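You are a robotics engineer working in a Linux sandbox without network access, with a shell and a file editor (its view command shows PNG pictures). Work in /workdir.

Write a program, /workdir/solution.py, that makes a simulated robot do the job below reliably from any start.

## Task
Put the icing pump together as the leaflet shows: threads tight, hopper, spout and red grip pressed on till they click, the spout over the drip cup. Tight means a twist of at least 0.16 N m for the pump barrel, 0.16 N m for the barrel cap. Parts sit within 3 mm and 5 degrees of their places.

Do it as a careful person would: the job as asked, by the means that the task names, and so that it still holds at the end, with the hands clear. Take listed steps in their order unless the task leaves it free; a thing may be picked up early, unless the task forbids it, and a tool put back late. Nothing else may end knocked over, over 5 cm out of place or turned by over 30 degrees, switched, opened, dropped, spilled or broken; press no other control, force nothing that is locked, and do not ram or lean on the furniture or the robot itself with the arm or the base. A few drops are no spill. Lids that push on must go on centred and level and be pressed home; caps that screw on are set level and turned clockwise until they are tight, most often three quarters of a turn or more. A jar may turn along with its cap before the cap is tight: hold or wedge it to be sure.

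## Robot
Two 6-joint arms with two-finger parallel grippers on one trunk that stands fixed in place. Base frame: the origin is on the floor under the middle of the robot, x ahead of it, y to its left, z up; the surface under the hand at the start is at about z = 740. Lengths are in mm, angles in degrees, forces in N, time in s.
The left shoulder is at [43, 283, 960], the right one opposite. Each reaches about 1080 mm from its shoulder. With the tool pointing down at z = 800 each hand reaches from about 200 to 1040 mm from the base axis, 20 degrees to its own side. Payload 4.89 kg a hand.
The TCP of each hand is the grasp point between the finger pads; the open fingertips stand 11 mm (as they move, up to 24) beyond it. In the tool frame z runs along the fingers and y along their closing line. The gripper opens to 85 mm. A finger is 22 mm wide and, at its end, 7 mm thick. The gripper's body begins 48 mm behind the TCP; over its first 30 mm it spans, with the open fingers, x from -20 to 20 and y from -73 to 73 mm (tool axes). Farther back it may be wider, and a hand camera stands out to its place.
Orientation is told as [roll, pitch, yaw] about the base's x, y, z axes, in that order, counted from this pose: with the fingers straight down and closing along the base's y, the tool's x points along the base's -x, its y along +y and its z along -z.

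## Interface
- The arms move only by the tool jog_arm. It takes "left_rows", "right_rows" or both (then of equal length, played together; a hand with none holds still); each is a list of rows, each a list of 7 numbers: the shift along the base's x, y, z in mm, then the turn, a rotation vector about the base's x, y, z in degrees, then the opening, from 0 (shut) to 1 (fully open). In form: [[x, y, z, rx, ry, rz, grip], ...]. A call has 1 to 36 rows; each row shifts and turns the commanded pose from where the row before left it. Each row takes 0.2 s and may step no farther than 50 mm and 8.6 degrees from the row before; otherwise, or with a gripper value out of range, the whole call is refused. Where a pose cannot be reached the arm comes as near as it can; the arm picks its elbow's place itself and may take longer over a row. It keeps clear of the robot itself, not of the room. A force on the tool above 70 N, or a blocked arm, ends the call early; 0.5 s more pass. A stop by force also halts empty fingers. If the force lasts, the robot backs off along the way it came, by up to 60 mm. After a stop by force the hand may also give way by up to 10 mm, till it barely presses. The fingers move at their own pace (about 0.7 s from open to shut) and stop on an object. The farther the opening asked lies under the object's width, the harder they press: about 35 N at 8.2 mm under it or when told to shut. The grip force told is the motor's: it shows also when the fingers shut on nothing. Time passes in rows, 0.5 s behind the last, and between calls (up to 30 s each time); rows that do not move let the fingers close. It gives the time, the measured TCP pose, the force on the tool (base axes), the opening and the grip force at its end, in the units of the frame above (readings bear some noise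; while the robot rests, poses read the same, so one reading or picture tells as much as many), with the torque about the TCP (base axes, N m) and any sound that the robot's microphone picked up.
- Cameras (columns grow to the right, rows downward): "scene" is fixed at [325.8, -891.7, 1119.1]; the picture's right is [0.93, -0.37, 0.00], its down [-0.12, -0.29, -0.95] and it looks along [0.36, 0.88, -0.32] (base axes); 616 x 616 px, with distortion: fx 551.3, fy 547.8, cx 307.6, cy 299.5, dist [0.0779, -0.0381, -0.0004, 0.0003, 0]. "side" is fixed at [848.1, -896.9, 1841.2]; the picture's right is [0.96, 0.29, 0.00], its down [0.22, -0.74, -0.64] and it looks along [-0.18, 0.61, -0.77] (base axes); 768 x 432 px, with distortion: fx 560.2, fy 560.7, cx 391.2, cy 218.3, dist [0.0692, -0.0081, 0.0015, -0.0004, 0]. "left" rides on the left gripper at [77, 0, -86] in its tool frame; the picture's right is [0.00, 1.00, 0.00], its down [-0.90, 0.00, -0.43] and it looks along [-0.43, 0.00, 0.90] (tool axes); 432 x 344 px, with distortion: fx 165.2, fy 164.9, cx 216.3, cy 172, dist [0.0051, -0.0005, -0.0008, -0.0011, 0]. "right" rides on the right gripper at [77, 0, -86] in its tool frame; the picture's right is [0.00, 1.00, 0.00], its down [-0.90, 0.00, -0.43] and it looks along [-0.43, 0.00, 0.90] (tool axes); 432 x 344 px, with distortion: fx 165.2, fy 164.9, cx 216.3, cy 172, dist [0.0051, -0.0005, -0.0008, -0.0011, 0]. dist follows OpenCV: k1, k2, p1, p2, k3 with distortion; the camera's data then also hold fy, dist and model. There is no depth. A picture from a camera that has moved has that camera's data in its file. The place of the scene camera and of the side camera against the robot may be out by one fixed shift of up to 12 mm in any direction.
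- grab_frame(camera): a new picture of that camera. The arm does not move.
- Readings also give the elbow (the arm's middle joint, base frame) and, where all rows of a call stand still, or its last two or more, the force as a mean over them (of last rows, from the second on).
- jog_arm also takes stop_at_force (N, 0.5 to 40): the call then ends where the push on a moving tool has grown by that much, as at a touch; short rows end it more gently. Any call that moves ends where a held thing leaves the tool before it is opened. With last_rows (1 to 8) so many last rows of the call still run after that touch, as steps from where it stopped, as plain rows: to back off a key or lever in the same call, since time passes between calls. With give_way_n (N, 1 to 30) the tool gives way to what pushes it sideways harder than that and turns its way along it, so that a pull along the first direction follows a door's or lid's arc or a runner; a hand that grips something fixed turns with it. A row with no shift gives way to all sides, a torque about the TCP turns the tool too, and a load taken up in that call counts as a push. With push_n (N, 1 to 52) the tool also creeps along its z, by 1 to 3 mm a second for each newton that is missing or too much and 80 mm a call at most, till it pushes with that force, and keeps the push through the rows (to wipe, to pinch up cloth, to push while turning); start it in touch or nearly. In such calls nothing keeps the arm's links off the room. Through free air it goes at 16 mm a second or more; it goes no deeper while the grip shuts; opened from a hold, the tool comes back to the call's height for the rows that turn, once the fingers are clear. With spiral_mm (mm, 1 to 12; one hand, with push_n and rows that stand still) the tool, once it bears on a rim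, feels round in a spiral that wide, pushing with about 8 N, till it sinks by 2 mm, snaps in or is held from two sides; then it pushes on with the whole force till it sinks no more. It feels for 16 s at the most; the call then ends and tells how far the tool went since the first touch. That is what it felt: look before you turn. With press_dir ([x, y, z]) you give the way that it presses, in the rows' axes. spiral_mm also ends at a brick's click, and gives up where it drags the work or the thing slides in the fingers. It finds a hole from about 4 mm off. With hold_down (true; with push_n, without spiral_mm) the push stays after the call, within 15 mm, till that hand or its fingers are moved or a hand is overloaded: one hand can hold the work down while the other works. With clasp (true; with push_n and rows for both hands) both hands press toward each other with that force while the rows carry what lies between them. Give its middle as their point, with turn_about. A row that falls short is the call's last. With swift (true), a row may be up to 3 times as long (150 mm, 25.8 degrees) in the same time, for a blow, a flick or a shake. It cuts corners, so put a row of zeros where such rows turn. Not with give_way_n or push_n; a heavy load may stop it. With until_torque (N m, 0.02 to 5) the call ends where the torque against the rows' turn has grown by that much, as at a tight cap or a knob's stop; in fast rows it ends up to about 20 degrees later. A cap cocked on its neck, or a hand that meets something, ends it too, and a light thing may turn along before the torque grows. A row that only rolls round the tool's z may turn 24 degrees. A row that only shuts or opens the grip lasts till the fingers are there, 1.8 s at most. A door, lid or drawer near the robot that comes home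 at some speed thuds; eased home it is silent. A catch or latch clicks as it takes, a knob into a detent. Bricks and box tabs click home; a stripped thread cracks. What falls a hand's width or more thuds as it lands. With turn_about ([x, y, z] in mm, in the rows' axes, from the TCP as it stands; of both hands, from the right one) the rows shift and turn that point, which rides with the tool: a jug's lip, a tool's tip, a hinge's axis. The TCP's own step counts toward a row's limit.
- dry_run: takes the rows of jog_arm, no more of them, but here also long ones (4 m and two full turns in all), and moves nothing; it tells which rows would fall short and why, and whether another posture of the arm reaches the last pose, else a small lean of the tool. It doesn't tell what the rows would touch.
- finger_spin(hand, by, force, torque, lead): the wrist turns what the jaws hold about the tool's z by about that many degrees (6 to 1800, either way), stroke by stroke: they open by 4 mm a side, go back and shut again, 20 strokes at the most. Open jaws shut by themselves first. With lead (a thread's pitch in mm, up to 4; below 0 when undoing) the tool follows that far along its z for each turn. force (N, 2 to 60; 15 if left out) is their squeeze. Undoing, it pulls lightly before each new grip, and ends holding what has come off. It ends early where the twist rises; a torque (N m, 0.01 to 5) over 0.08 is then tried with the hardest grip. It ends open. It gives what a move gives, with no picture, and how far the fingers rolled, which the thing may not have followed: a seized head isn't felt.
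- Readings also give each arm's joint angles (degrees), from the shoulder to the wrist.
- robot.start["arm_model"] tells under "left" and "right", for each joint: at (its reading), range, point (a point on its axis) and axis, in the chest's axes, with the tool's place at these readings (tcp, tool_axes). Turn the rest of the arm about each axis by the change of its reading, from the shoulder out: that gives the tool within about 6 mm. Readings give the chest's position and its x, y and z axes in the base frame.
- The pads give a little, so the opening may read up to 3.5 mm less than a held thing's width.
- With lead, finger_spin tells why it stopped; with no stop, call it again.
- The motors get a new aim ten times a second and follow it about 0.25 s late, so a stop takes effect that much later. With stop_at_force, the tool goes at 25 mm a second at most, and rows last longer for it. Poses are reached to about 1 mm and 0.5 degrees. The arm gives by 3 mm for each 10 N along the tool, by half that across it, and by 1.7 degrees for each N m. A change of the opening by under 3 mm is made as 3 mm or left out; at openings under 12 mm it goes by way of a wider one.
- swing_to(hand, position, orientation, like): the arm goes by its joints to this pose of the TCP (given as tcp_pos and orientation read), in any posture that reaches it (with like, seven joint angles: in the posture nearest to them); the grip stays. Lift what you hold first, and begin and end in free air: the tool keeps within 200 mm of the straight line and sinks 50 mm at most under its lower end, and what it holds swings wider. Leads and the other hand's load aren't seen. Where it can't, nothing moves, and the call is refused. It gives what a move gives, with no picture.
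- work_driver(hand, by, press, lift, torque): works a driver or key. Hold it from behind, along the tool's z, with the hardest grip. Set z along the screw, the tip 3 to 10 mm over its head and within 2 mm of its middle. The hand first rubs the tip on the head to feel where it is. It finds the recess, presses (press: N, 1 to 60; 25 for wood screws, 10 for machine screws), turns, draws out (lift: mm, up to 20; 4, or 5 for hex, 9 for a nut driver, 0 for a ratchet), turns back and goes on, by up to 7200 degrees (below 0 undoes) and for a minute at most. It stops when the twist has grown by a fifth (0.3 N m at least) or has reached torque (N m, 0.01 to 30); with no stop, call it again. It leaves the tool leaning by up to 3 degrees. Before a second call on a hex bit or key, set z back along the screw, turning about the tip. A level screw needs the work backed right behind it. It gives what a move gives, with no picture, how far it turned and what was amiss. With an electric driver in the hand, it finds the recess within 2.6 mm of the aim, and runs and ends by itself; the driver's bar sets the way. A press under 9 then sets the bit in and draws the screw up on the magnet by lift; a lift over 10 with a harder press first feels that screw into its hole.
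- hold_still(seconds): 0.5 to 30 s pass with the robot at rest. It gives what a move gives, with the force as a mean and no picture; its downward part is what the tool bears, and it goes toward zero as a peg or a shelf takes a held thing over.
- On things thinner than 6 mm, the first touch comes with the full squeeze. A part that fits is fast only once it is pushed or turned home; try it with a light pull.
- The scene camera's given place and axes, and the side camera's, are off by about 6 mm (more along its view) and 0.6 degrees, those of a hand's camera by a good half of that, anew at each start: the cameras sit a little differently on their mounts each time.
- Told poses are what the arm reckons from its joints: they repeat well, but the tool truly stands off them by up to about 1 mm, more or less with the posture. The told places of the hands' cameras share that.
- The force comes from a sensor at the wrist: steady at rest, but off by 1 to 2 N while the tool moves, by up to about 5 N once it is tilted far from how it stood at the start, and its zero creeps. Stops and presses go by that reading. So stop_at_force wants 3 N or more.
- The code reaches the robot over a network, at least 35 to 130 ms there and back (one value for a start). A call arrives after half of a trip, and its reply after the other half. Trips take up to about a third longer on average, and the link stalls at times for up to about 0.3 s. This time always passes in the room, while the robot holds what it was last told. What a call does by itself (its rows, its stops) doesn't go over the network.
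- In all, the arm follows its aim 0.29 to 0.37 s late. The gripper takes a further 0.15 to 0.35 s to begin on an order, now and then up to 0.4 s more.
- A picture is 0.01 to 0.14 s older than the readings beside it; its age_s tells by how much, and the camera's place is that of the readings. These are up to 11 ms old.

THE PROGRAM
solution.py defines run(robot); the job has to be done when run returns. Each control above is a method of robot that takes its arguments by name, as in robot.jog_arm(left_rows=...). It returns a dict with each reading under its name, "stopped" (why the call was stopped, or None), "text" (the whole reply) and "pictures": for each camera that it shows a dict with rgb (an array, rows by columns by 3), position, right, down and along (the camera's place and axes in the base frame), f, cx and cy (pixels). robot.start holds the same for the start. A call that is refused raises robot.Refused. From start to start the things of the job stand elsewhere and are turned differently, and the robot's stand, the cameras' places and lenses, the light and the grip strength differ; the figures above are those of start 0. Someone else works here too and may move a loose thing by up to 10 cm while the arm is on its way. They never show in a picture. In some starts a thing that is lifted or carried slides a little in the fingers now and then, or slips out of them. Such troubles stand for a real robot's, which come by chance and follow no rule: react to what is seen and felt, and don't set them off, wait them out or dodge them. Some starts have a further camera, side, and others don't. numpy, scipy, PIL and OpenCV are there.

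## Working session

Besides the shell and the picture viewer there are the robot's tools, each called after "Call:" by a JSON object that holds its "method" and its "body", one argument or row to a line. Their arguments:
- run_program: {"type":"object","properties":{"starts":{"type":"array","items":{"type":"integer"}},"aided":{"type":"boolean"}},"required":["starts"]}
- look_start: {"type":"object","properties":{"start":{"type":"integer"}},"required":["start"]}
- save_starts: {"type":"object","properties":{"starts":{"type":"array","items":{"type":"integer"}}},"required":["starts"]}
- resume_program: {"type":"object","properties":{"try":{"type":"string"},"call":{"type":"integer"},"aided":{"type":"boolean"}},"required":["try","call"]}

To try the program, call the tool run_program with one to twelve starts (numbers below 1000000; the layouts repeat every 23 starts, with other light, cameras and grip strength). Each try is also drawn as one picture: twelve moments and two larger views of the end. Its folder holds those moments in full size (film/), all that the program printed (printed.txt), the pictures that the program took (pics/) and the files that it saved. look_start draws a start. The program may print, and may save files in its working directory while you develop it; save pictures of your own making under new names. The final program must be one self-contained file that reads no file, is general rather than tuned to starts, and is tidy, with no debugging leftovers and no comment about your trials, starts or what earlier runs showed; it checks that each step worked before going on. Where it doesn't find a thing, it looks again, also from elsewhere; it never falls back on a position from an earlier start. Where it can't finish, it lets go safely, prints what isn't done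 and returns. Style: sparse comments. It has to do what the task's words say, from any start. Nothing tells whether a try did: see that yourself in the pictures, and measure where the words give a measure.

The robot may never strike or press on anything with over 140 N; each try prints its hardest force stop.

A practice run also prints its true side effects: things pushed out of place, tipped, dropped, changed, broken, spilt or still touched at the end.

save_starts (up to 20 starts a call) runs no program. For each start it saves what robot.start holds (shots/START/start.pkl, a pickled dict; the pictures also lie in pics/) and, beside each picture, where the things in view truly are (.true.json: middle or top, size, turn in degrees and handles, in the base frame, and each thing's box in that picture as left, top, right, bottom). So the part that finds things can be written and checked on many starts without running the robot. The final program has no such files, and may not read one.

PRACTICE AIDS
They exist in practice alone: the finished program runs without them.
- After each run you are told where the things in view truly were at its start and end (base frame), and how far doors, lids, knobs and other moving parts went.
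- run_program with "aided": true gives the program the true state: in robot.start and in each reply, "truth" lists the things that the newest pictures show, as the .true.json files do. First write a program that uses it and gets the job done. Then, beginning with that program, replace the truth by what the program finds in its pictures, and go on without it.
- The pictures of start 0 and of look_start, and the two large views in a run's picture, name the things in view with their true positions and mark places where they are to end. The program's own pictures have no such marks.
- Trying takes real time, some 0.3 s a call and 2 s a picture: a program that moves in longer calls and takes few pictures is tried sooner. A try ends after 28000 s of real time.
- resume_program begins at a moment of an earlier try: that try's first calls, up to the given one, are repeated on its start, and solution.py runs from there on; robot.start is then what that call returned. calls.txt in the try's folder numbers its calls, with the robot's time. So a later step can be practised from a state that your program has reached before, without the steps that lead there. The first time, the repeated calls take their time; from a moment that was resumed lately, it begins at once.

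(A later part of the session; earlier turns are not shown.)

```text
  [410 p119 1160s] track hopper [669.5 560.6 794.1] t0 {err [ 0.5 -0.4  0.1] 0} [0.53 0.53 0.53 0.25 0.22 0.08] True
  [410 p119 1160s] plan left [-11.80 [4.80 60 88 -42 None 0] 20.80 True 0.00 180.00 [462.01 209.62 800.3 ] 0.01]
  [413 p120 1167s] pre-grasp hopper [669.3 560.6 794.1] t0 {err [ 0.3 -0.4  0.1] 0} 0.46 [-0.17  0.04  0.  ]
  [416 p120 1173s] gripped 4.90 35.10
  [420 p121 1182s] hover base base [538.8 179.5 780.4] t0 {err [-1.2  0.5  3.4] 0} 0.61 [-0.9   0.64] 1.52
  [420 p121 1182s] in hand hopper [460.1 209.5 894.4] t0 {err [0.1 0.5 0.4] 0} 0.23 0.35 [ 0.71 -0.02 -0.04] [-0.   -0.28 -0.  ] 1.18
  [422 p121 1188s] down 0.47 [ 1.09 -0.27]
  [428 p121 1199s] touch [ 0.69 -0.31 -0.42]
  [429 p121 1201s] heard snap
  [429 p121 1201s] pushed 24 3 900.80 76.90
  [430 p121 1202s] stopped stopped in row 3 (left hand): the held thing left the tool; the commanded pose is now the measured one
  [432 p122 1204s] sits hopper [461.7 210.4 845.1] t0 {err [-0.3  0.4  2.1] 0} False 0.45 [-0.57  0.64  2.01] 2.18 0.39
  [432 p122 1204s] ===== lid
  [439 p125 1219s] track lid [502.  463.2 759.3] t9 {err [ 0.   0.2 -1.7] -0} [0.58 0.58 0.23 0.22 0.17 0.23] False
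  [439 p125 1219s] plan left [-8.90 [19.60 13 30 0 None 0] 35.60 True 0.00 171.38 [462.01 209.61 880.  ] 0.01]
  [442 p126 1228s] pre-grasp lid [501.7 463.3 759.4] t9 {err [-0.3  0.3 -1.6] 0} 0.61 [-0.21  0.23  0.14]
  [445 p126 1234s] gripped 19.30 38.00
  [449 p127 1242s] hover base base [539.1 179.5 780.4] t0 {err [-0.9  0.5  3.4] 0} 0.52 [-0.67  0.58] 1.29
  [449 p127 1242s] in hand lid [462.7 209.1 924.1] t0 {err [-0.3  0.1 -0.9] 0} 0.55 0.57 [ 0.27 -0.01 -0.27] [ 0.    0.17 -0.  ] 0.47
  [451 p127 1246s] down -1.07 [ 0.38 -0.03]
  [454 p128 1249s] sits lid [461.9 209.4 894.9] t1 {err [-0.1 -0.6 -0.1] 1} False 0.60 [ 0.12 -0.26 -0.1 ] 0.28 0.78
The pump is assembled. cpu 110

start 41: the program ran to its end; ended at 1181 s after 479 calls; force stops 0; side effects: pump barrel on the floor; picture: runs/017_start41/film.png
truly, at the start (base frame, mm): pump base middle [723.0, 71.0, 777.0], turned -79.0 degrees; inlet valve middle [535.0, 275.0, 750.0], turned -95.0 degrees; outlet valve middle [658.0, 273.0, 769.0], turned -96.0 degrees; gasket ring middle [673.0, 362.0, 754.0], turned 43.0 degrees; hopper lid middle [537.0, 404.0, 755.0], turned 115.0 degrees; drip cup middle [787.0, 262.0, 765.0], turned 79.0 degrees; piston middle [726.0, -283.0, 800.0], turned -5.0 degrees; stroke collar middle [618.0, -290.0, 757.0], turned -106.0 degrees; hopper middle [671.0, 489.0, 794.0], turned 82.0 degrees; pump barrel middle [816.0, -197.0, 772.0], turned 166.0 degrees; barrel cap middle [546.0, -97.0, 748.0], turned 105.0 degrees; plunger grip middle [656.0, -429.0, 755.0], turned 9.0 degrees; spout middle [914.0, -341.0, 752.0], turned -66.0 degrees; barrel board middle [725.0, -230.0, 756.0], turned -90.0 degrees; hopper board middle [725.0, 390.0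, 751.0], turned -90.0 degrees
truly, at the end (base frame, mm): pump base middle [723.0, 70.0, 777.0], turned -79.0 degrees; inlet valve middle [535.0, 275.0, 750.0], turned -95.0 degrees; outlet valve middle [658.0, 273.0, 769.0], turned -96.0 degrees; gasket ring middle [673.0, 362.0, 754.0], turned 43.0 degrees; hopper lid middle [537.0, 404.0, 755.0], turned 115.0 degrees; drip cup middle [787.0, 262.0, 765.0], turned 79.0 degrees; piston middle [726.0, -283.0, 800.0], turned -5.0 degrees; stroke collar middle [618.0, -290.0, 757.0], turned -106.0 degrees; hopper middle [671.0, 489.0, 794.0], turned 82.0 degrees; pump barrel middle [767.0, -1308.0, 22.0], turned -179.0 degrees; barrel cap middle [546.0, -97.0, 748.0], turned 105.0 degrees; plunger grip middle [656.0, -429.0, 755.0], turned 9.0 degrees; spout middle [914.0, -341.0, 752.0], turned -66.0 degrees; hopper board middle [725.0, 390.0, 751.0], turned -90.0 degrees
 766.7] t87 {err [ 103.3 1280.3  744.7] -5} [0.05 0.25 0.23 0.15 0.11 0.11] False
  [394 p182 969s] track barrel [780.6 -10.6 811.8] t88 {err [  13.6 1297.4  789.8] -4} [0.13 0.22 0.21 0.19 0.11 0.20] False
  [400 p185 984s] track barrel [780.5 -14.7 811.1] t84 {err [  13.5 1293.3  789.1] -8} [0.15 0.23 0.17 0.16 0.16 0.15 0.18] False
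  [406 p188 998s] track barrel [780.8 -15.6 811.3] t84 {err [  13.8 1292.4  789.3] -8} [0.22 0.20 0.16 0.15 0.14 0.13 0.17] False
  [406 p188 998s] plan right [2.50 [40 17 75 0 None 0] 56 False 35.00 131.01 [480.  60. 740.] 0.00]
  [409 p189 1007s] pre-grasp barrel [780.5 -19.4 810.7] t85 {err [  13.5 1288.6  788.7] -7} 0.17 [-0.03 -5.06 -0.11]
  [412 p189 1014s] gripped 0.00 19.60
barrel: the grip missed
  [422 p192 1036s] track barrel [781.5 -16.  811.8] t83 {err [  14.5 1292.   789.8] -9} [0.24 0.25 0.17 0.13 0.13 0.13 0.18] False
  [422 p192 1036s] plan right [2.70 [40 17 75 0 None 0] 56 False 35.00 131.86 [480.  60. 740.] 0.00]
  [425 p193 1046s] pre-grasp barrel [777.2 -16.5 811. ] t83 {err [  10.2 1291.5  789. ] -9} 0.19 [-4.25 -0.8  -0.94]
  [428 p193 1053s] gripped 0.00 23.90
barrel: the grip missed
  [438 p196 1075s] track barrel [781.3 -15.9 811.7] t84 {err [  14.3 1292.1  789.7] -8} [0.22 0.22 0.18 0.16 0.15 0.11 0.16] False
  [438 p196 1075s] plan right [2.90 [40 17 75 0 None 0] 56 False 35.00 131.25 [480.  60. 740.] 0.00]
  [441 p197 1086s] pre-grasp barrel [781.  -12.2 811.5] t84 {err [  14.  1295.8  789.5] -8} 0.14 [-0.89  5.86 -0.05]
  [444 p197 1092s] gripped 0.00 19.20
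barrel: the grip missed
  [454 p200 1115s] track barrel [781.7 -16.3 811.8] t84 {err [  14.7 1291.7  789.8] -8} [0.24 0.24 0.20 0.18 0.17 0.15 0.18] False
  [454 p200 1115s] plan right [3.30 [40 17 75 0 None 0] 56 False 35.00 130.96 [480.  60. 740.] 0.00]
  [457 p201 1125s] pre-grasp barrel [781.7 -12.3 811.7] t83 {err [  14.7 1295.7  789.7] -9} 0.26 [-0.05  3.57 -0.56]
  [460 p201 1132s] gripped 0.00 24.50
barrel: the grip missed
  [470 p204 1154s] track barrel [781.7 -16.5 811.5] t84 {err [  14.7 1291.5  789.5] -8} [0.22 0.20 0.18 0.15 0.14 0.11 0.18] False
  [470 p204 1154s] plan right [3.20 [40 17 75 0 None 0] 56 False 40.00 135.90 [480.  60. 740.] 0.00]
  [473 p205 1164s] pre-grasp barrel [781.1 -16.5 811.6] t84 {err [  14.1 1291.5  789.6] -8} 0.13 [-0.47 -0.7  -0.19]
  [476 p205 1171s] gripped 0.00 23.70
barrel: the grip missed
Not done: barrel, piston, cap, collar, grip, inlet valve, outlet valve, ring, cup, spout, hopper, lid cpu 129

start 43: the program ran to its end; ended at 1355 s after 486 calls; force stops 0; side effects: none; picture: runs/017_start43/film.png
truly, at the start (base frame, mm): pump base middle [619.0, -41.0, 777.0], turned -19.0 degrees; inlet valve middle [612.0, 144.0, 759.0], turned -151.0 degrees; outlet valve middle [648.0, 239.0, 769.0], turned -124.0 degrees; gasket ring middle [715.0, 275.0, 754.0], turned -90.0 degrees; hopper lid middle [609.0, 315.0, 765.0], turned -3.0 degrees; drip cup middle [789.0, 220.0, 765.0], turned 147.0 degrees; piston middle [729.0, -292.0, 800.0], turned -156.0 degrees; stroke collar middle [564.0, -299.0, 747.0], turned -155.0 degrees; hopper middle [800.0, 350.0, 794.0], turned -90.0 degrees; pump barrel middle [589.0, -492.0, 762.0], turned -47.0 degrees; barrel cap middle [631.0, -279.0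, 758.0], turned -94.0 degrees; plunger grip middle [671.0, -525.0, 755.0], turned 68.0 degrees; spout middle [906.0, -308.0, 757.0], turned -16.0 degrees; barrel board middle [725.0, -330.0, 756.0], turned -90.0 degrees; hopper board middle [725.0, 290.0, 751.0], turned -90.0 degrees
truly, at the end (base frame, mm): pump base middle [619.0, -41.0, 777.0], turned -19.0 degrees; inlet valve middle [555.0, 13.0, 809.0], turned 8.0 degrees; outlet valve middle [709.0, -39.0, 809.0], turned 128.0 degrees; gasket ring middle [555.0, 13.0, 794.0], turned -112.0 degrees; hopper lid middle [555.0, 12.0, 895.0], turned -41.0 degrees; drip cup middle [686.0, -112.0, 773.0], turned 174.0 degrees; piston middle [638.0, -15.0, 850.0], turned -21.0 degrees; stroke collar middle [638.0, -15.0, 878.0], turned -171.0 degrees; hopper middle [555.0, 13.0, 843.0], turned -108.0 degrees; pump barrel middle [638.0, -15.0, 828.0], turned -21.0 degrees; barrel cap middle [638.0, -15.0, 863.0], turned -56.0 degrees; plunger grip middle [638.0, -15.0, 903.0], turned 70.0 degrees; spout middle [699.0, -70.0, 830.0], turned -18.0 degrees
s] gripped 10.10 42.10
  [418 p122 1195s] hover base base [619.1 -40.2 780.4] t0 {err [0.1 0.8 3.4] 0} 0.64 [0.22 0.31] 0.53
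  [418 p122 1195s] in hand spout [698.6 -69.8 888.2] t0 {err [-0.4  0.2 -0.8] -1} 0.43 0.44 [-0.7  -0.    1.13] [-0.01 -0.02 -0.  ] 1.34
  [420 p122 1202s] down 0.30 [0.1  0.89]
  [421 p122 1204s] heard snap
  [421 p122 1204s] pushed 24 2 869.90 10.10
  [425 p123 1209s] sits spout [698.7 -69.8 830.9] t0 {err [-0.3  0.2  0.9] 0} False 0.47 [-0.32 -0.01  1.1 ] 1.14 0.46
  [425 p123 1209s] ===== hopper
  [433 p126 1232s] base base [619.5 -40.9 780.4] t0 {err [0.5 0.1 3.4] 0} 0.64 [ 0.56 -0.48]
  [439 p129 1248s] track hopper [800.1 349.8 794.1] t0 {err [ 0.1 -0.2  0.1] 0} [0.63 0.63 0.32 0.30 0.12 0.11] True
  [439 p129 1248s] plan left [-11.90 [4.80 60 88 -42 None 0] 20.80 True 0.00 180.00 [555.04  12.32 800.28] 0.01]
  [444 p130 1263s] pre-grasp hopper [799.5 349.7 794.1] t0 {err [-0.5 -0.3  0.1] 0} 0.55 [-0.67 -0.13  0.  ]
  [447 p130 1270s] gripped 5.30 39.80
  [451 p131 1279s] hover base base [619.6 -40.5 780.4] t0 {err [0.6 0.5 3.4] 0} 0.53 [0.13 0.41] 0.76
  [451 p131 1279s] in hand hopper [554.8  11.4 891.9] t0 {err [-0.2 -0.6 -0.1] -1} 0.26 0.49 [-0.13 -0.04  2.52] [ 0.01 -0.09  0.  ] 2.59
  [451 p131 1279s] SLID
  [453 p131 1286s] down -0.08 [-0.15  0.06]
  [459 p131 1297s] touch [ 0.17 -0.53 -0.2 ]
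  [460 p131 1299s] heard snap
  [460 p131 1299s] pushed 24 3 900.40 77.30
  [461 p131 1300s] stopped stopped in row 3 (left hand): the held thing left the tool; the commanded pose is now the measured one
  [463 p132 1302s] sits hopper [555.1  12.5 842.6] t0 {err [ 0.1 -0.5 -0.4] 0} False 0.46 [-0.18  0.17 -0.52] 0.56 0.18
  [463 p132 1302s] ===== lid
  [470 p135 1318s] track lid [609.3 315.  763.2] t0 {err [ 0.3 -0.  -1.8] 0} [0.64 0.64 0.16 0.14 0.12 0.16] False
  [470 p135 1318s] plan left [-9.00 [19.60 13 30 0 None 0] 35.60 True 0.00 179.82 [555.03  12.33 879.98] 0.01]
  [473 p136 1326s] pre-grasp lid [609.3 315.  763.1] t1 {err [ 0.3  0.  -1.9] 1} 0.54 [ 0.01 -0.04 -0.17]
  [476 p136 1332s] gripped 19.70 42.20
  [480 p137 1340s] hover base base [619.8 -40.  780.4] t0 {err [0.8 1.  3.4] 0} 0.50 [0.35 0.97] 1.14
  [480 p137 1340s] in hand lid [554.3  12.5 924. ] t1 {err [ 0.3  0.5 -2. ] 0} 0.37 0.41 [0.48 0.05 0.14] [-0.01  0.87  0.  ] 0.92
  [482 p137 1345s] down -1.38 [ 0.49 -0.38]
  [485 p138 1348s] sits lid [555.5  11.8 894. ] t0 {err [ 0.5 -0.2 -1. ] 0} False 0.40 [ 0.64 -0.31 -1.01] 1.25 0.21
The pump is assembled. cpu 125

start 44: the program ran to its end; ended at 1435 s after 512 calls; force stops 0; side effects: none; picture: runs/017_start44/film.png
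truly, at the start (base frame, mm): pump base middle [732.0, -64.0, 777.0], turned 9.0 degrees; inlet valve middle [932.0, 214.0, 759.0], turned 81.0 degrees; outlet valve middle [714.0, 212.0, 769.0], turned -143.0 degrees; gasket ring middle [730.0, 118.0, 754.0], turned -51.0 degrees; hopper lid middle [622.0, 239.0, 763.0], turned 64.0 degrees; drip cup middle [824.0, 122.0, 765.0], turned 21.0 degrees; piston middle [735.0, -285.0, 800.0], turned -74.0 degrees; stroke collar middle [596.0, -419.0, 751.0], turned -94.0 degrees; hopper middle [762.0, 337.0, 794.0], turned 36.0 degrees; pump barrel middle [933.0, -516.0, 761.0], turned -18.0 degrees; barrel cap middle [873.0, -370.0, 758.0], turned -127.0 degrees; plunger grip middle [994.0, -376.0, 755.0], turned -64.0 degrees; spout middle [863.0, -573.0, 752.0], turned -76.0 degrees; barrel board middle [754.0, -391.0, 756.0], turned -86.0 degrees; hopper board middle [775.0, 240.0, 751.0], turned -90.0 degrees
truly, at the end (base frame, mm): pump base middle [732.0, -64.0, 777.0], turned 9.0 degrees; inlet valve middle [650.0, -47.0, 809.0], turned 67.0 degrees; outlet valve middle [812.0, -20.0, 809.0], turned -147.0 degrees; gasket ring middle [649.0, -46.0, 794.0], turned 37.0 degrees; hopper lid middle [649.0, -46.0, 895.0], turned 88.0 degrees; drip cup middle [823.0, -96.0, 773.0], turned 105.0 degrees; piston middle [737.0, -32.0, 850.0], turned 74.0 degrees; stroke collar middle [737.0, -32.0, 878.0], turned 146.0 degrees; hopper middle [650.0, -46.0, 843.0], turned 51.0 degrees; pump barrel middle [737.0, -32.0, 828.0], turned 70.0 degrees; barrel cap middle [737.0, -32.0, 863.0], turned -66.0 degrees; plunger grip middle [737.0, -32.0, 903.0], turned -60.0 degrees; spout middle [816.0, -53.0, 830.0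], turned 9.0 degrees
truly, parts that move: brown carton back bottom flap turns from 90 (shut) to 0 (open) degrees: 0 at the start, 0 to 0 on the way, 0 at the end; brown carton left bottom flap turns from 90 (shut) to 0 (open) degrees: 0 at the start, 0 to 0 on the way, 0 at the end
.50 [-0.29  0.45  0.54] 0.73 0.57
  [433 p124 1254s] ===== hopper
  [441 p127 1276s] base base [731.7 -64.  780.4] t0 {err [-0.3  0.   3.4] 0} 0.59 [-0.07 -0.47]
  [448 p130 1293s] track hopper [761.9 337.  794.2] t0 {err [-0.1  0.   0.2] 0} [0.61 0.61 0.26 0.19 0.08 0.08] True
  [448 p130 1293s] plan left [-11.80 [4.80 60 88 -42 None 0] 20.80 True 0.00 180.00 [649.98 -46.58 800.27] 0.01]
  [451 p131 1299s] pre-grasp hopper [762.5 337.9 794.2] t0 {err [-49.5  86.9   0.2] 0} 0.00 [0.63 0.86 0.  ]
hopper: it has moved
  [459 p134 1316s] track hopper [811.5 251.4 795.8] t1 {err [-0.5  0.4  1.8] 1} [0.00 0.53 0.52 0.18 0.08 0.05] False
  [465 p137 1331s] track hopper [811.5 251.  794.2] t0 {err [-0.5  0.   0.2] 0} [0.64 0.65 0.33 0.30 0.30 0.07] True
  [465 p137 1331s] plan left [-11.80 [4.80 60 88 -42 None 0] 20.80 True 0.00 180.00 [649.98 -46.58 800.27] 0.01]
  [468 p138 1337s] pre-grasp hopper [812.  251.1 794.2] t0 {err [-0.   0.1  0.2] 0} 0.56 [0.45 0.03 0.  ]
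  [471 p138 1344s] gripped 4.30 36.70
  [475 p139 1352s] hover base base [730.9 -63.4 780.4] t0 {err [-1.1  0.6  3.4] 0} 0.55 [-0.85  0.6 ] 1.06
  [475 p139 1352s] in hand hopper [650.3 -48.6 894.2] t0 {err [ 1.3 -0.6 -0.8] 0} 0.29 0.39 [-0.95 -0.03  0.35] [-0.01 -0.13 -0.  ] 1.03
  [477 p139 1359s] down 0.16 [0.65 0.09]
  [484 p139 1372s] touch [ 0.34 -0.01 -0.19]
  [485 p139 1374s] heard snap
  [485 p139 1374s] pushed 24 3 900.70 78.10
  [486 p139 1376s] stopped stopped in row 4 (left hand): the held thing left the tool; the commanded pose is now the measured one
  [488 p140 1377s] sits hopper [650.3 -46.1 843.5] t1 {err [ 0.3 -0.1  0.5] 1} False 0.50 [0.04 0.05 0.4 ] 0.70 0.65
  [488 p140 1377s] ===== lid
  [495 p143 1394s] track lid [622.4 239.1 761.4] t12 {err [ 0.4  0.1 -1.6] 0} [0.54 0.54 0.22 0.15 0.10 0.25] False
  [495 p143 1394s] plan left [-8.80 [19.60 13 30 0 None 0] 35.60 True 0.00 167.91 [649.96 -46.58 879.97] 0.01]
  [498 p144 1403s] pre-grasp lid [622.4 239.4 761.4] t12 {err [ 0.4  0.4 -1.6] 0} 0.63 [-0.09  0.14  0.03]
  [501 p144 1410s] gripped 19.50 39.40
  [505 p145 1418s] hover base base [731.1 -64.2 780.4] t0 {err [-0.9 -0.2  3.4] 0} 0.57 [-0.67 -0.2 ] 0.74
  [505 p145 1418s] in hand lid [649.6 -46.4 923.1] t0 {err [-0.4 -0.4 -0.9] 0} 0.57 0.58 [ 0.19 -0.03  0.01] [ 0.    0.44 -0.  ] 0.39
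  [507 p145 1423s] down -0.92 [-0.11  0.58]
  [510 p146 1426s] sits lid [649.1 -46.5 894.2] t0 {err [ 0.1 -0.5 -0.8] 0} False 0.61 [-0.74  0.21 -0.8 ] 1.16 0.30
The pump is assembled. cpu 135

start 45: the program ran to its end; ended at 1287 s after 451 calls; force stops 0; side effects: none; picture: runs/017_start45/film.png
truly, at the start (base frame, mm): pump base middle [553.0, 25.0, 777.0], turned -155.0 degrees; inlet valve middle [860.0, 308.0, 750.0], turned 141.0 degrees; outlet valve middle [700.0, 306.0, 769.0], turned 170.0 degrees; gasket ring middle [630.0, 299.0, 754.0], turned 176.0 degrees; hopper lid middle [491.0, 385.0, 760.0], turned -3.0 degrees; drip cup middle [708.0, 251.0, 765.0], turned 170.0 degrees; piston middle [600.0, -276.0, 800.0], turned 57.0 degrees; stroke collar middle [514.0, -320.0, 747.0], turned 30.0 degrees; hopper middle [739.0, 431.0, 794.0], turned 111.0 degrees; pump barrel middle [827.0, -234.0, 767.0], turned -58.0 degrees; barrel cap middle [668.0, -438.0, 748.0], turned 71.0 degrees; plunger grip middle [577.0, -396.0, 765.0], turned -19.0 degrees; spout middle [813.0, -345.0, 789.0], turned 46.0 degrees; hopper board middle [669.0, 327.0, 751.0], turned -87.0 degrees; barrel board middle [675.0, -280.0, 756.0], turned -90.0 degrees; pump leaflet middle [935.0, 30.0, 873.0], turned -90.0 degrees
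truly, at the end (base frame, mm): pump base middle [553.0, 25.0, 777.0], turned -155.0 degrees; inlet valve middle [637.0, 31.0, 809.0], turned -57.0 degrees; outlet valve middle [488.0, -38.0, 809.0], turned -85.0 degrees; gasket ring middle [636.0, 30.0, 794.0], turned 165.0 degrees; hopper lid middle [637.0, 31.0, 895.0], turned -156.0 degrees; drip cup middle [457.0, 31.0, 773.0], turned 55.0 degrees; piston middle [557.0, -7.0, 850.0], turned -174.0 degrees; stroke collar middle [557.0, -6.0, 878.0], turned -71.0 degrees; hopper middle [636.0, 30.0, 843.0], turned -56.0 degrees; pump barrel middle [557.0, -7.0, 828.0], turned -147.0 degrees; barrel cap middle [557.0, -7.0, 863.0], turned -177.0 degrees; plunger grip middle [557.0, -7.0, 903.0], turned -169.0 degrees; spout middle [474.0, -9.0, 830.0], turned -154.0 degrees; hopper board middle [669.0, 327.0, 751.0], turned -87.0 degrees
 10.10 35.90
  [384 p115 1126s] hover base base [553.   23.9 780.4] t0 {err [ 0.  -1.1  3.4] 0} 0.52 [ 0.14 -0.51] 0.84
  [384 p115 1126s] in hand spout [472.9  -6.2 884. ] t0 {err [-0.1  2.8 -6. ] -1} 0.19 0.22 [-1.74  0.04  5.61] [-0.01  0.55  0.02] 6.79
  [386 p115 1133s] down 0.10 [-0.49 -0.62]
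  [387 p115 1135s] heard snap
  [387 p115 1135s] pushed 24 2 869.60 10.10
  [392 p116 1142s] sits spout [475.1  -8.3 829.6] t1 {err [ 1.1  0.7 -0.4] 1} False 0.36 [ 0.1  -1.   -0.71] 0.80 1.09
  [392 p116 1142s] ===== hopper
  [400 p119 1164s] base base [552.8  24.9 780.4] t0 {err [-0.2 -0.1  3.4] 0} 0.61 [-0.06  0.43]
  [406 p122 1180s] track hopper [738.4 431.4 794.2] t0 {err [-0.6  0.4  0.2] 0} [0.60 0.60 0.17 0.16 0.14 0.08] True
  [406 p122 1180s] plan left [-11.80 [4.80 60 88 -42 None 0] 20.80 True 0.00 180.00 [636.2   30.49 800.29] 0.01]
  [409 p123 1190s] pre-grasp hopper [738.7 431.1 794.2] t0 {err [-0.3  0.1  0.2] 0} 0.53 [ 0.36 -0.31  0.  ]
  [412 p123 1196s] gripped 4.80 33.60
  [416 p124 1206s] hover base base [552.9  25.2 780.4] t0 {err [-0.1  0.2  3.4] 0} 0.56 [0.07 0.33] 0.42
  [416 p124 1206s] in hand hopper [635.4  30.3 893.9] t0 {err [ 0.4 -0.7 -0.1] 0} 0.25 0.35 [-1.52 -0.03  0.17] [ 0.01 -0.43  0.  ] 1.56
  [416 p124 1206s] SLID
  [418 p124 1212s] down -0.04 [0.23 0.22]
  [424 p124 1224s] touch [ 0.89 -0.11 -0.21]
  [425 p124 1226s] heard snap
  [425 p124 1226s] pushed 24 3 898.50 78.00
  [426 p124 1227s] stopped stopped in row 2 (left hand): the held thing left the tool; the commanded pose is now the measured one
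  [428 p125 1229s] sits hopper [636.2  30.5 842.7] t0 {err [ 0.2  0.5 -0.3] 0} False 0.47 [-0.11  0.35 -0.38] 0.39 0.47
  [428 p125 1229s] ===== lid
  [435 p128 1246s] track lid [490.9 384.8 758.4] t8 {err [-0.1 -0.2 -1.6] 0} [0.60 0.60 0.23 0.18 0.14 0.23] False
  [435 p128 1246s] plan left [-8.40 [19.60 13 30 0 None 0] 35.60 True 0.00 171.97 [636.21  30.51 879.99] 0.01]
  [438 p129 1256s] pre-grasp lid [490.8 385.1 758.3] t8 {err [-0.2  0.1 -1.7] 0} 0.62 [-0.01  0.18 -0.06]
  [441 p129 1263s] gripped 19.70 35.60
  [445 p130 1272s] hover base base [553.5  25.2 780.4] t0 {err [0.5 0.2 3.4] 0} 0.52 [0.64 0.34] 0.88
  [445 p130 1272s] in hand lid [638.   31.3 924.7] t1 {err [-0.   0.3 -1.3] 1} 0.45 0.49 [0.26 0.03 0.28] [-0.01 -0.59 -0.  ] 0.84
  [447 p130 1277s] down -1.34 [-0.19 -0.14]
  [450 p131 1280s] sits lid [636.7  30.8 894.3] t0 {err [-0.3 -0.2 -0.7] 0} False 0.52 [-0.51 -0.15 -0.65] 0.88 0.33
The pump is assembled. cpu 114

start 27: the program ran to its end; ended at 1390 s after 479 calls; force stops 0; side effects: none; picture: runs/017_start27/film.png
truly, at the start (base frame, mm): pump base middle [608.0, 81.0, 777.0], turned 119.0 degrees; inlet valve middle [894.0, 460.0, 759.0], turned -128.0 degrees; outlet valve middle [669.0, 501.0, 769.0], turned 140.0 degrees; gasket ring middle [714.0, 371.0, 754.0], turned -90.0 degrees; hopper lid middle [621.0, 423.0, 765.0], turned -95.0 degrees; drip cup middle [793.0, 359.0, 765.0], turned 168.0 degrees; piston middle [719.0, -151.0, 800.0], turned 55.0 degrees; stroke collar middle [621.0, -207.0, 757.0], turned -166.0 degrees; hopper middle [772.0, 493.0, 794.0], turned -87.0 degrees; pump barrel middle [843.0, -163.0, 771.0], turned 115.0 degrees; barrel cap middle [874.0, -271.0, 756.0], turned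 -110.0 degrees; plunger grip middle [905.0, -360.0, 755.0], turned 64.0 degrees; spout middle [704.0, -380.0, 757.0], turned 161.0 degrees; barrel board middle [725.0, -230.0, 756.0], turned -90.0 degrees; hopper board middle [724.0, 386.0, 751.0], turned -90.0 degrees; pump leaflet middle [985.0, 80.0, 873.0], turned -90.0 degrees
truly, at the end (base frame, mm): pump base middle [608.0, 81.0, 777.0], turned 119.0 degrees; inlet valve middle [619.0, -1.0, 809.0], turned -144.0 degrees; outlet valve middle [541.0, 141.0, 809.0], turned 78.0 degrees; gasket ring middle [619.0, -2.0, 794.0], turned -138.0 degrees; hopper lid middle [620.0, -1.0, 895.0], turned 6.0 degrees; drip cup middle [608.0, 178.0, 773.0], turned -55.0 degrees; piston middle [577.0, 76.0, 850.0], turned -36.0 degrees; stroke collar middle [577.0, 77.0, 878.0], turned 44.0 degrees; hopper middle [619.0, -1.0, 843.0], turned 28.0 degrees; pump barrel middle [577.0, 76.0, 828.0], turned 67.0 degrees; barrel cap middle [577.0, 76.0, 863.0], turned 60.0 degrees; plunger grip middle [577.0, 76.0, 903.0], turned -168.0 degrees; spout middle [569.0, 157.0, 830.0], turned 119.0 degrees; hopper board middle [724.0, 386.0, 751.0], turned -90.0 degrees
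1.5 780.4] t0 {err [-0.1  0.5  3.4] 0} 0.53 [-0.49 -0.44] 0.80
  [409 p120 1216s] in hand spout [568.7 157.9 890.1] t1 {err [-0.3 -0.1  1.1] 1} 0.30 0.36 [0.24 0.01 0.02] [-0.   -0.49  0.01] 1.07
  [411 p120 1223s] down 0.29 [0.28 0.22]
  [412 p120 1225s] heard snap
  [412 p120 1225s] pushed 24 2 869.50 10.10
  [416 p121 1230s] sits spout [569.6 157.2 830.5] t0 {err [0.6 0.2 0.5] 0} False 0.43 [-0.25  0.5   0.73] 0.94 0.30
  [416 p121 1230s] ===== hopper
  [424 p124 1256s] base base [608.4  81.8 780.4] t0 {err [0.4 0.8 3.4] 0} 0.62 [-0.03 -0.16]
  [430 p127 1273s] track hopper [772.  492.8 794.2] t0 {err [ 0.  -0.2  0.2] 0} [0.63 0.63 0.30 0.15 0.14 0.09] True
  [430 p127 1273s] neighbour lid [622.1 423.5 765. ] t0 {err [ 1.1  0.5 -0. ] 0} [0.64] True
  [430 p127 1273s] plan left [-11.80 [4.80 60 88 -42 None 0] 20.80 True 0.00 180.00 [619.76  -0.99 800.29] 0.01]
  [434 p128 1286s] pre-grasp hopper [771.7 492.6 794.2] t0 {err [-0.3 -0.4  0.2] 0} 0.53 [-0.33 -0.21  0.  ]
  [437 p128 1292s] gripped 5.20 34.60
  [443 p129 1306s] hover base base [608.1  81.3 780.4] t0 {err [0.1 0.3 3.4] 0} 0.59 [-0.33 -0.51] 0.81
  [443 p129 1306s] in hand hopper [620.2  -1.  893.7] t0 {err [ 1.2  0.  -0.3] 0} 0.32 0.37 [-0.07 -0.03  0.43] [ 0.   -0.34  0.  ] 0.83
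  [445 p129 1313s] down 0.53 [-0.32 -0.14]
  [451 p129 1324s] touch [0.23 0.1  0.29]
  [452 p129 1326s] heard snap
  [452 p129 1326s] pushed 24 3 900.60 77.90
  [453 p129 1327s] stopped stopped in row 3 (left hand): the held thing left the tool; the commanded pose is now the measured one
  [455 p130 1329s] sits hopper [619.3  -0.5 844.5] t1 {err [0.3 0.5 1.5] 1} False 0.55 [0.78 0.69 1.46] 1.61 0.67
  [455 p130 1329s] ===== lid
  [462 p133 1347s] track lid [621.1 422.8 763.3] t0 {err [ 0.1 -0.2 -1.7] 0} [0.66 0.66 0.66 0.16 0.16 0.17] False
  [462 p133 1347s] plan left [-9.00 [19.60 13 30 0 None 0] 35.60 True 0.00 179.93 [619.77  -1.   879.99] 0.01]
  [466 p134 1359s] pre-grasp lid [621.3 423.3 763.2] t1 {err [ 0.3  0.3 -1.8] 1} 0.54 [ 0.27  0.37 -0.11]
  [469 p134 1366s] gripped 19.60 36.80
  [473 p135 1375s] hover base base [607.7  80.9 780.4] t0 {err [-0.3 -0.1  3.4] 0} 0.50 [-0.64 -0.92] 1.65
  [473 p135 1375s] in hand lid [618.7  -0.6 924.3] t0 {err [-0.3  0.4 -1.7] -1} 0.54 0.60 [ 0.55  0.04 -0.32] [-0.    0.29  0.  ] 0.75
  [475 p135 1380s] down -1.43 [-0.24 -0.03]
  [478 p136 1383s] sits lid [620.   -1.2 894. ] t0 {err [-0.  -0.2 -1. ] 0} False 0.66 [-0.31 -0.15 -0.95] 0.99 0.31
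The pump is assembled. cpu 122

start 34: the program ran to its end; ended at 1367 s after 474 calls; force stops 0; side effects: none; picture: runs/017_start34/film.png
truly, at the start (base frame, mm): pump base middle [640.0, -23.0, 777.0], turned 25.0 degrees; inlet valve middle [548.0, 203.0, 769.0], turned 26.0 degrees; outlet valve middle [633.0, 380.0, 769.0], turned -148.0 degrees; gasket ring middle [665.0, 275.0, 754.0], turned -90.0 degrees; hopper lid middle [516.0, 323.0, 762.0], turned 149.0 degrees; drip cup middle [683.0, 178.0, 765.0], turned -39.0 degrees; piston middle [613.0, -257.0, 800.0], turned 162.0 degrees; stroke collar middle [520.0, -363.0, 747.0], turned -67.0 degrees; hopper middle [757.0, 291.0, 794.0], turned -100.0 degrees; pump barrel middle [832.0, -421.0, 767.0], turned -16.0 degrees; barrel cap middle [518.0, -245.0, 754.0], turned 101.0 degrees; plunger grip middle [798.0, -279.0, 765.0], turned 90.0 degrees; spout middle [697.0, -454.0, 757.0], turned 106.0 degrees; barrel board middle [675.0, -330.0, 756.0], turned -90.0 degrees; hopper board middle [675.0, 290.0, 751.0], turned -90.0 degrees
truly, at the end (base frame, mm): pump base middle [640.0, -23.0, 777.0], turned 25.0 degrees; inlet valve middle [556.0, -28.0, 809.0], turned -113.0 degrees; outlet valve middle [705.0, 39.0, 809.0], turned -153.0 degrees; gasket ring middle [557.0, -29.0, 794.0], turned -135.0 degrees; hopper lid middle [556.0, -28.0, 895.0], turned -175.0 degrees; drip cup middle [737.0, -30.0, 773.0], turned -166.0 degrees; piston middle [636.0, 8.0, 850.0], turned -96.0 degrees; stroke collar middle [637.0, 8.0, 878.0], turned -157.0 degrees; hopper middle [556.0, -28.0, 843.0], turned -72.0 degrees; pump barrel middle [637.0, 8.0, 828.0], turned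 -75.0 degrees; barrel cap middle [637.0, 8.0, 863.0], turned 111.0 degrees; plunger grip middle [636.0, 8.0, 903.0], turned -169.0 degrees; spout middle [718.0, 10.0, 830.0], turned 25.0 degrees; barrel board middle [675.0, -330.0, 756.0], turned -90.0 degrees
 p124 1197s] gripped 9.90 41.60
  [408 p125 1205s] hover base base [639.  -22.9 780.4] t0 {err [-1.   0.1  3.4] 0} 0.53 [-0.57  0.52] 0.99
  [408 p125 1205s] in hand spout [717.5  10.2 889.8] t0 {err [-0.5  0.2  0.8] 0} 0.35 0.37 [ 0.35  0.02 -0.52] [ 0.   -0.17  0.  ] 0.93
  [410 p125 1213s] down -0.00 [-0.13  0.32]
  [411 p125 1215s] heard snap
  [411 p125 1215s] pushed 24 2 870.00 9.90
  [415 p126 1220s] sits spout [717.5   9.9 830.9] t1 {err [-0.5 -0.1  0.9] 1} False 0.38 [-0.5   0.47  1.05] 1.25 0.93
  [415 p126 1220s] ===== hopper
  [423 p129 1247s] base base [639.8 -22.6 780.4] t0 {err [-0.2  0.4  3.4] 0} 0.60 [0.21 0.83]
  [429 p132 1262s] track hopper [756.2 291.5 794.1] t0 {err [-0.8  0.5  0.1] 0} [0.63 0.62 0.30 0.29 0.12 0.11] True
  [429 p132 1262s] plan left [-11.80 [4.80 60 88 -42 None 0] 20.80 True 0.00 180.00 [556.36 -27.9  800.28] 0.02]
  [432 p133 1272s] pre-grasp hopper [756.2 291.6 794.1] t0 {err [-0.8  0.6  0.1] 0} 0.54 [-0.01  0.1   0.  ]
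  [435 p133 1278s] gripped 5.20 39.50
  [439 p134 1288s] hover base base [639.  -23.1 780.4] t0 {err [-1.  -0.1  3.4] 0} 0.59 [-0.75 -0.45] 0.98
  [439 p134 1288s] in hand hopper [555.5 -28.3 893.8] t0 {err [-0.5  0.7 -0.2] -1} 0.32 0.40 [ 0.41 -0.03  0.12] [ 0.   -0.43  0.  ] 1.16
  [441 p134 1295s] down 0.47 [0.12 0.23]
  [447 p134 1306s] touch [ 0.35  0.04 -0.5 ]
  [448 p134 1309s] heard snap
  [448 p134 1309s] pushed 24 3 900.60 77.10
  [449 p134 1310s] stopped stopped in row 3 (left hand): the held thing left the tool; the commanded pose is now the measured one
  [451 p135 1311s] sits hopper [556.  -28.1 844.8] t1 {err [ 0.  -0.1  1.8] 1} False 0.55 [-0.87  0.58  1.71] 1.75 1.00
  [451 p135 1311s] ===== lid
  [458 p138 1328s] track lid [516.1 323.3 760.1] t11 {err [ 0.1  0.3 -1.9] -0} [0.58 0.58 0.24 0.19 0.16 0.24] False
  [458 p138 1328s] plan left [-8.80 [19.60 13 30 0 None 0] 35.60 True 0.00 169.48 [556.35 -27.93 879.98] 0.02]
  [461 p139 1337s] pre-grasp lid [515.5 323.2 760.1] t11 {err [-0.5  0.2 -1.9] 0} 0.63 [-0.41 -0.07  0.07]
  [464 p139 1343s] gripped 19.60 42.30
  [468 p140 1352s] hover base base [639.  -23.2 780.4] t0 {err [-1.  -0.2  3.4] 0} 0.57 [-0.76 -0.57] 0.98
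  [468 p140 1352s] in hand lid [556.2 -27.7 924.7] t0 {err [ 0.2  0.3 -1.3] 0} 0.55 0.59 [ 0.25 -0.03 -0.71] [0.01 0.11 0.  ] 0.83
  [470 p140 1357s] down -1.49 [0.29 0.28]
  [473 p141 1360s] sits lid [556.1 -27.7 894.3] t1 {err [ 0.1  0.3 -0.7] 1} False 0.58 [-0.02  0.24 -0.68] 0.77 0.57
The pump is assembled. cpu 119

start 36: the program ran to its end; ended at 1246 s after 435 calls; force stops 0; side effects: none; picture: runs/017_start36/film.png
truly, at the start (base frame, mm): pump base middle [533.0, -22.0, 777.0], turned -83.0 degrees; inlet valve middle [796.0, 243.0, 759.0], turned -56.0 degrees; outlet valve middle [630.0, 168.0, 769.0], turned -104.0 degrees; gasket ring middle [722.0, 189.0, 754.0], turned -61.0 degrees; hopper lid middle [543.0, 290.0, 765.0], turned 98.0 degrees; drip cup middle [716.0, 265.0, 765.0], turned 3.0 degrees; piston middle [688.0, -255.0, 800.0], turned 101.0 degrees; stroke collar middle [525.0, -281.0, 747.0], turned 40.0 degrees; hopper middle [664.0, 366.0, 794.0], turned 13.0 degrees; pump barrel middle [850.0, -272.0, 764.0], turned 7.0 degrees; barrel cap middle [859.0, -372.0, 748.0], turned 105.0 degrees; plunger grip middle [582.0, -452.0, 765.0], turned -106.0 degrees; spout middle [687.0, -487.0, 758.0], turned -33.0 degrees; hopper board middle [635.0, 284.0, 751.0], turned -86.0 degrees; barrel board middle [691.0, -342.0, 756.0], turned -88.0 degrees; pump leaflet middle [941.0, -23.0, 873.0], turned -88.0 degrees
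truly, at the end (base frame, mm): pump base middle [533.0, -23.0, 777.0], turned -83.0 degrees; inlet valve middle [555.0, 59.0, 809.0], turned -16.0 degrees; outlet valve middle [573.0, -103.0, 809.0], turned -4.0 degrees; gasket ring middle [554.0, 59.0, 794.0], turned -98.0 degrees; hopper lid middle [553.0, 58.0, 895.0], turned 73.0 degrees; drip cup middle [497.0, -112.0, 773.0], turned -68.0 degrees; piston middle [564.0, -29.0, 850.0], turned 133.0 degrees; stroke collar middle [564.0, -29.0, 878.0], turned 153.0 degrees; hopper middle [554.0, 58.0, 843.0], turned -80.0 degrees; pump barrel middle [564.0, -29.0, 828.0], turned -23.0 degrees; barrel cap middle [564.0, -29.0, 863.0], turned 18.0 degrees; plunger grip middle [564.0, -29.0, 903.0], turned 169.0 degrees; spout middle [540.0, -107.0, 830.0], turned -84.0 degrees; barrel board middle [691.0, -342.0, 756.0], turned -88.0 degrees; hopper board middle [635.0, 284.0, 751.0], turned -86.0 degrees
-1.1 -0.3  0.8] 0} 0.35 0.36 [-0.11  0.03 -0.36] [ 0.03 -0.14  0.02] 0.42
  [362 p110 1078s] down 0.08 [-0.35  0.79]
  [363 p110 1080s] heard snap
  [363 p110 1080s] pushed 24 2 869.30 9.90
  [367 p111 1085s] sits spout [ 538.9 -107.3  830.6] t0 {err [-1.1 -0.3  0.6] 0} False 0.44 [-0.14 -0.04  0.83] 0.90 0.27
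  [367 p111 1085s] ===== hopper
  [375 p114 1107s] base base [532.4 -22.3 780.4] t0 {err [-0.6  0.7  3.4] 0} 0.61 [0.48 0.65]
  [381 p117 1123s] track hopper [663.3 366.1 794.2] t0 {err [-0.7  0.1  0.2] 0} [0.68 0.69 0.35 0.16 0.14 0.08] True
  [381 p117 1123s] neighbour lid [543. 291. 765.] t0 {err [ 0.  1. -0.] 0} [0.69] True
  [381 p117 1123s] plan left [-11.80 [4.80 60 88 -42 None 0] 20.80 True 0.00 180.00 [553.45  58.63 800.28] 0.02]
  [384 p118 1132s] pre-grasp hopper [663.6 366.1 794.2] t0 {err [-0.4  0.1  0.2] 0} 0.63 [ 0.31 -0.02  0.  ]
  [387 p118 1139s] gripped 4.80 36.70
  [391 p119 1147s] hover base base [531.8 -21.7 780.4] t0 {err [-1.2  1.3  3.4] 0} 0.62 [-0.65  0.59] 1.02
  [391 p119 1147s] in hand hopper [553.9  57.9 893.8] t0 {err [-0.1 -0.1 -0.2] 0} 0.39 0.45 [-0.22 -0.02  0.74] [0.   0.19 0.  ] 1.03
  [393 p119 1154s] down 0.51 [0.54 0.89]
  [399 p119 1165s] touch [ 0.12 -0.14 -0.4 ]
  [400 p119 1167s] heard snap
  [400 p119 1167s] pushed 24 3 900.00 78.00
  [401 p119 1168s] stopped stopped in row 4 (left hand): the held thing left the tool; the commanded pose is now the measured one
  [403 p120 1170s] sits hopper [553.   58.6 844.5] t0 {err [-1.   0.6  1.5] 0} False 0.60 [ 0.03 -0.6   1.45] 1.51 0.26
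  [403 p120 1170s] ===== lid
  [410 p123 1186s] track lid [542.6 290.2 764.9] t0 {err [-0.4  0.2 -0.1] 0} [0.68 0.68 0.20 0.19 0.18 0.20] True
  [410 p123 1186s] plan left [-9.00 [19.60 13 30 0 None 0] 35.60 True 0.00 180.00 [553.47  58.64 879.98] 0.02]
  [414 p124 1198s] pre-grasp lid [542.3 290.3 764.9] t0 {err [-0.7  0.3 -0.1] 0} 0.51 [-0.3  0.1 -0. ]
  [417 p124 1205s] gripped 19.10 39.00
  [421 p125 1212s] hover base base [532.8 -21.  780.4] t0 {err [-0.2  2.   3.4] 0} 0.00 [0.37 1.24] 1.34
  [427 p128 1224s] base base [531.6 -22.3 780.4] t0 {err [-1.4  0.7  3.4] 0} 0.55 [-0.82 -0.08]
  [429 p129 1232s] in hand lid [551.3  58.3 920.7] t0 {err [-0.7  0.3 -2.3] 0} 0.29 0.42 [-0.36 -0.07  2.35] [ 0.01 -0.45  0.  ] 2.73
  [429 p129 1232s] SLID
  [431 p129 1236s] down -2.10 [ 0.33 -0.21]
  [434 p130 1240s] sits lid [552.   58.7 893.6] t1 {err [-1.   0.7 -1.4] 1} False 0.50 [-0.33 -0.34 -1.34] 1.43 0.79
The pump is assembled. cpu 109

start 26: the program ran to its end; ended at 1250 s after 435 calls; force stops 0; side effects: none; picture: runs/017_start26/film.png
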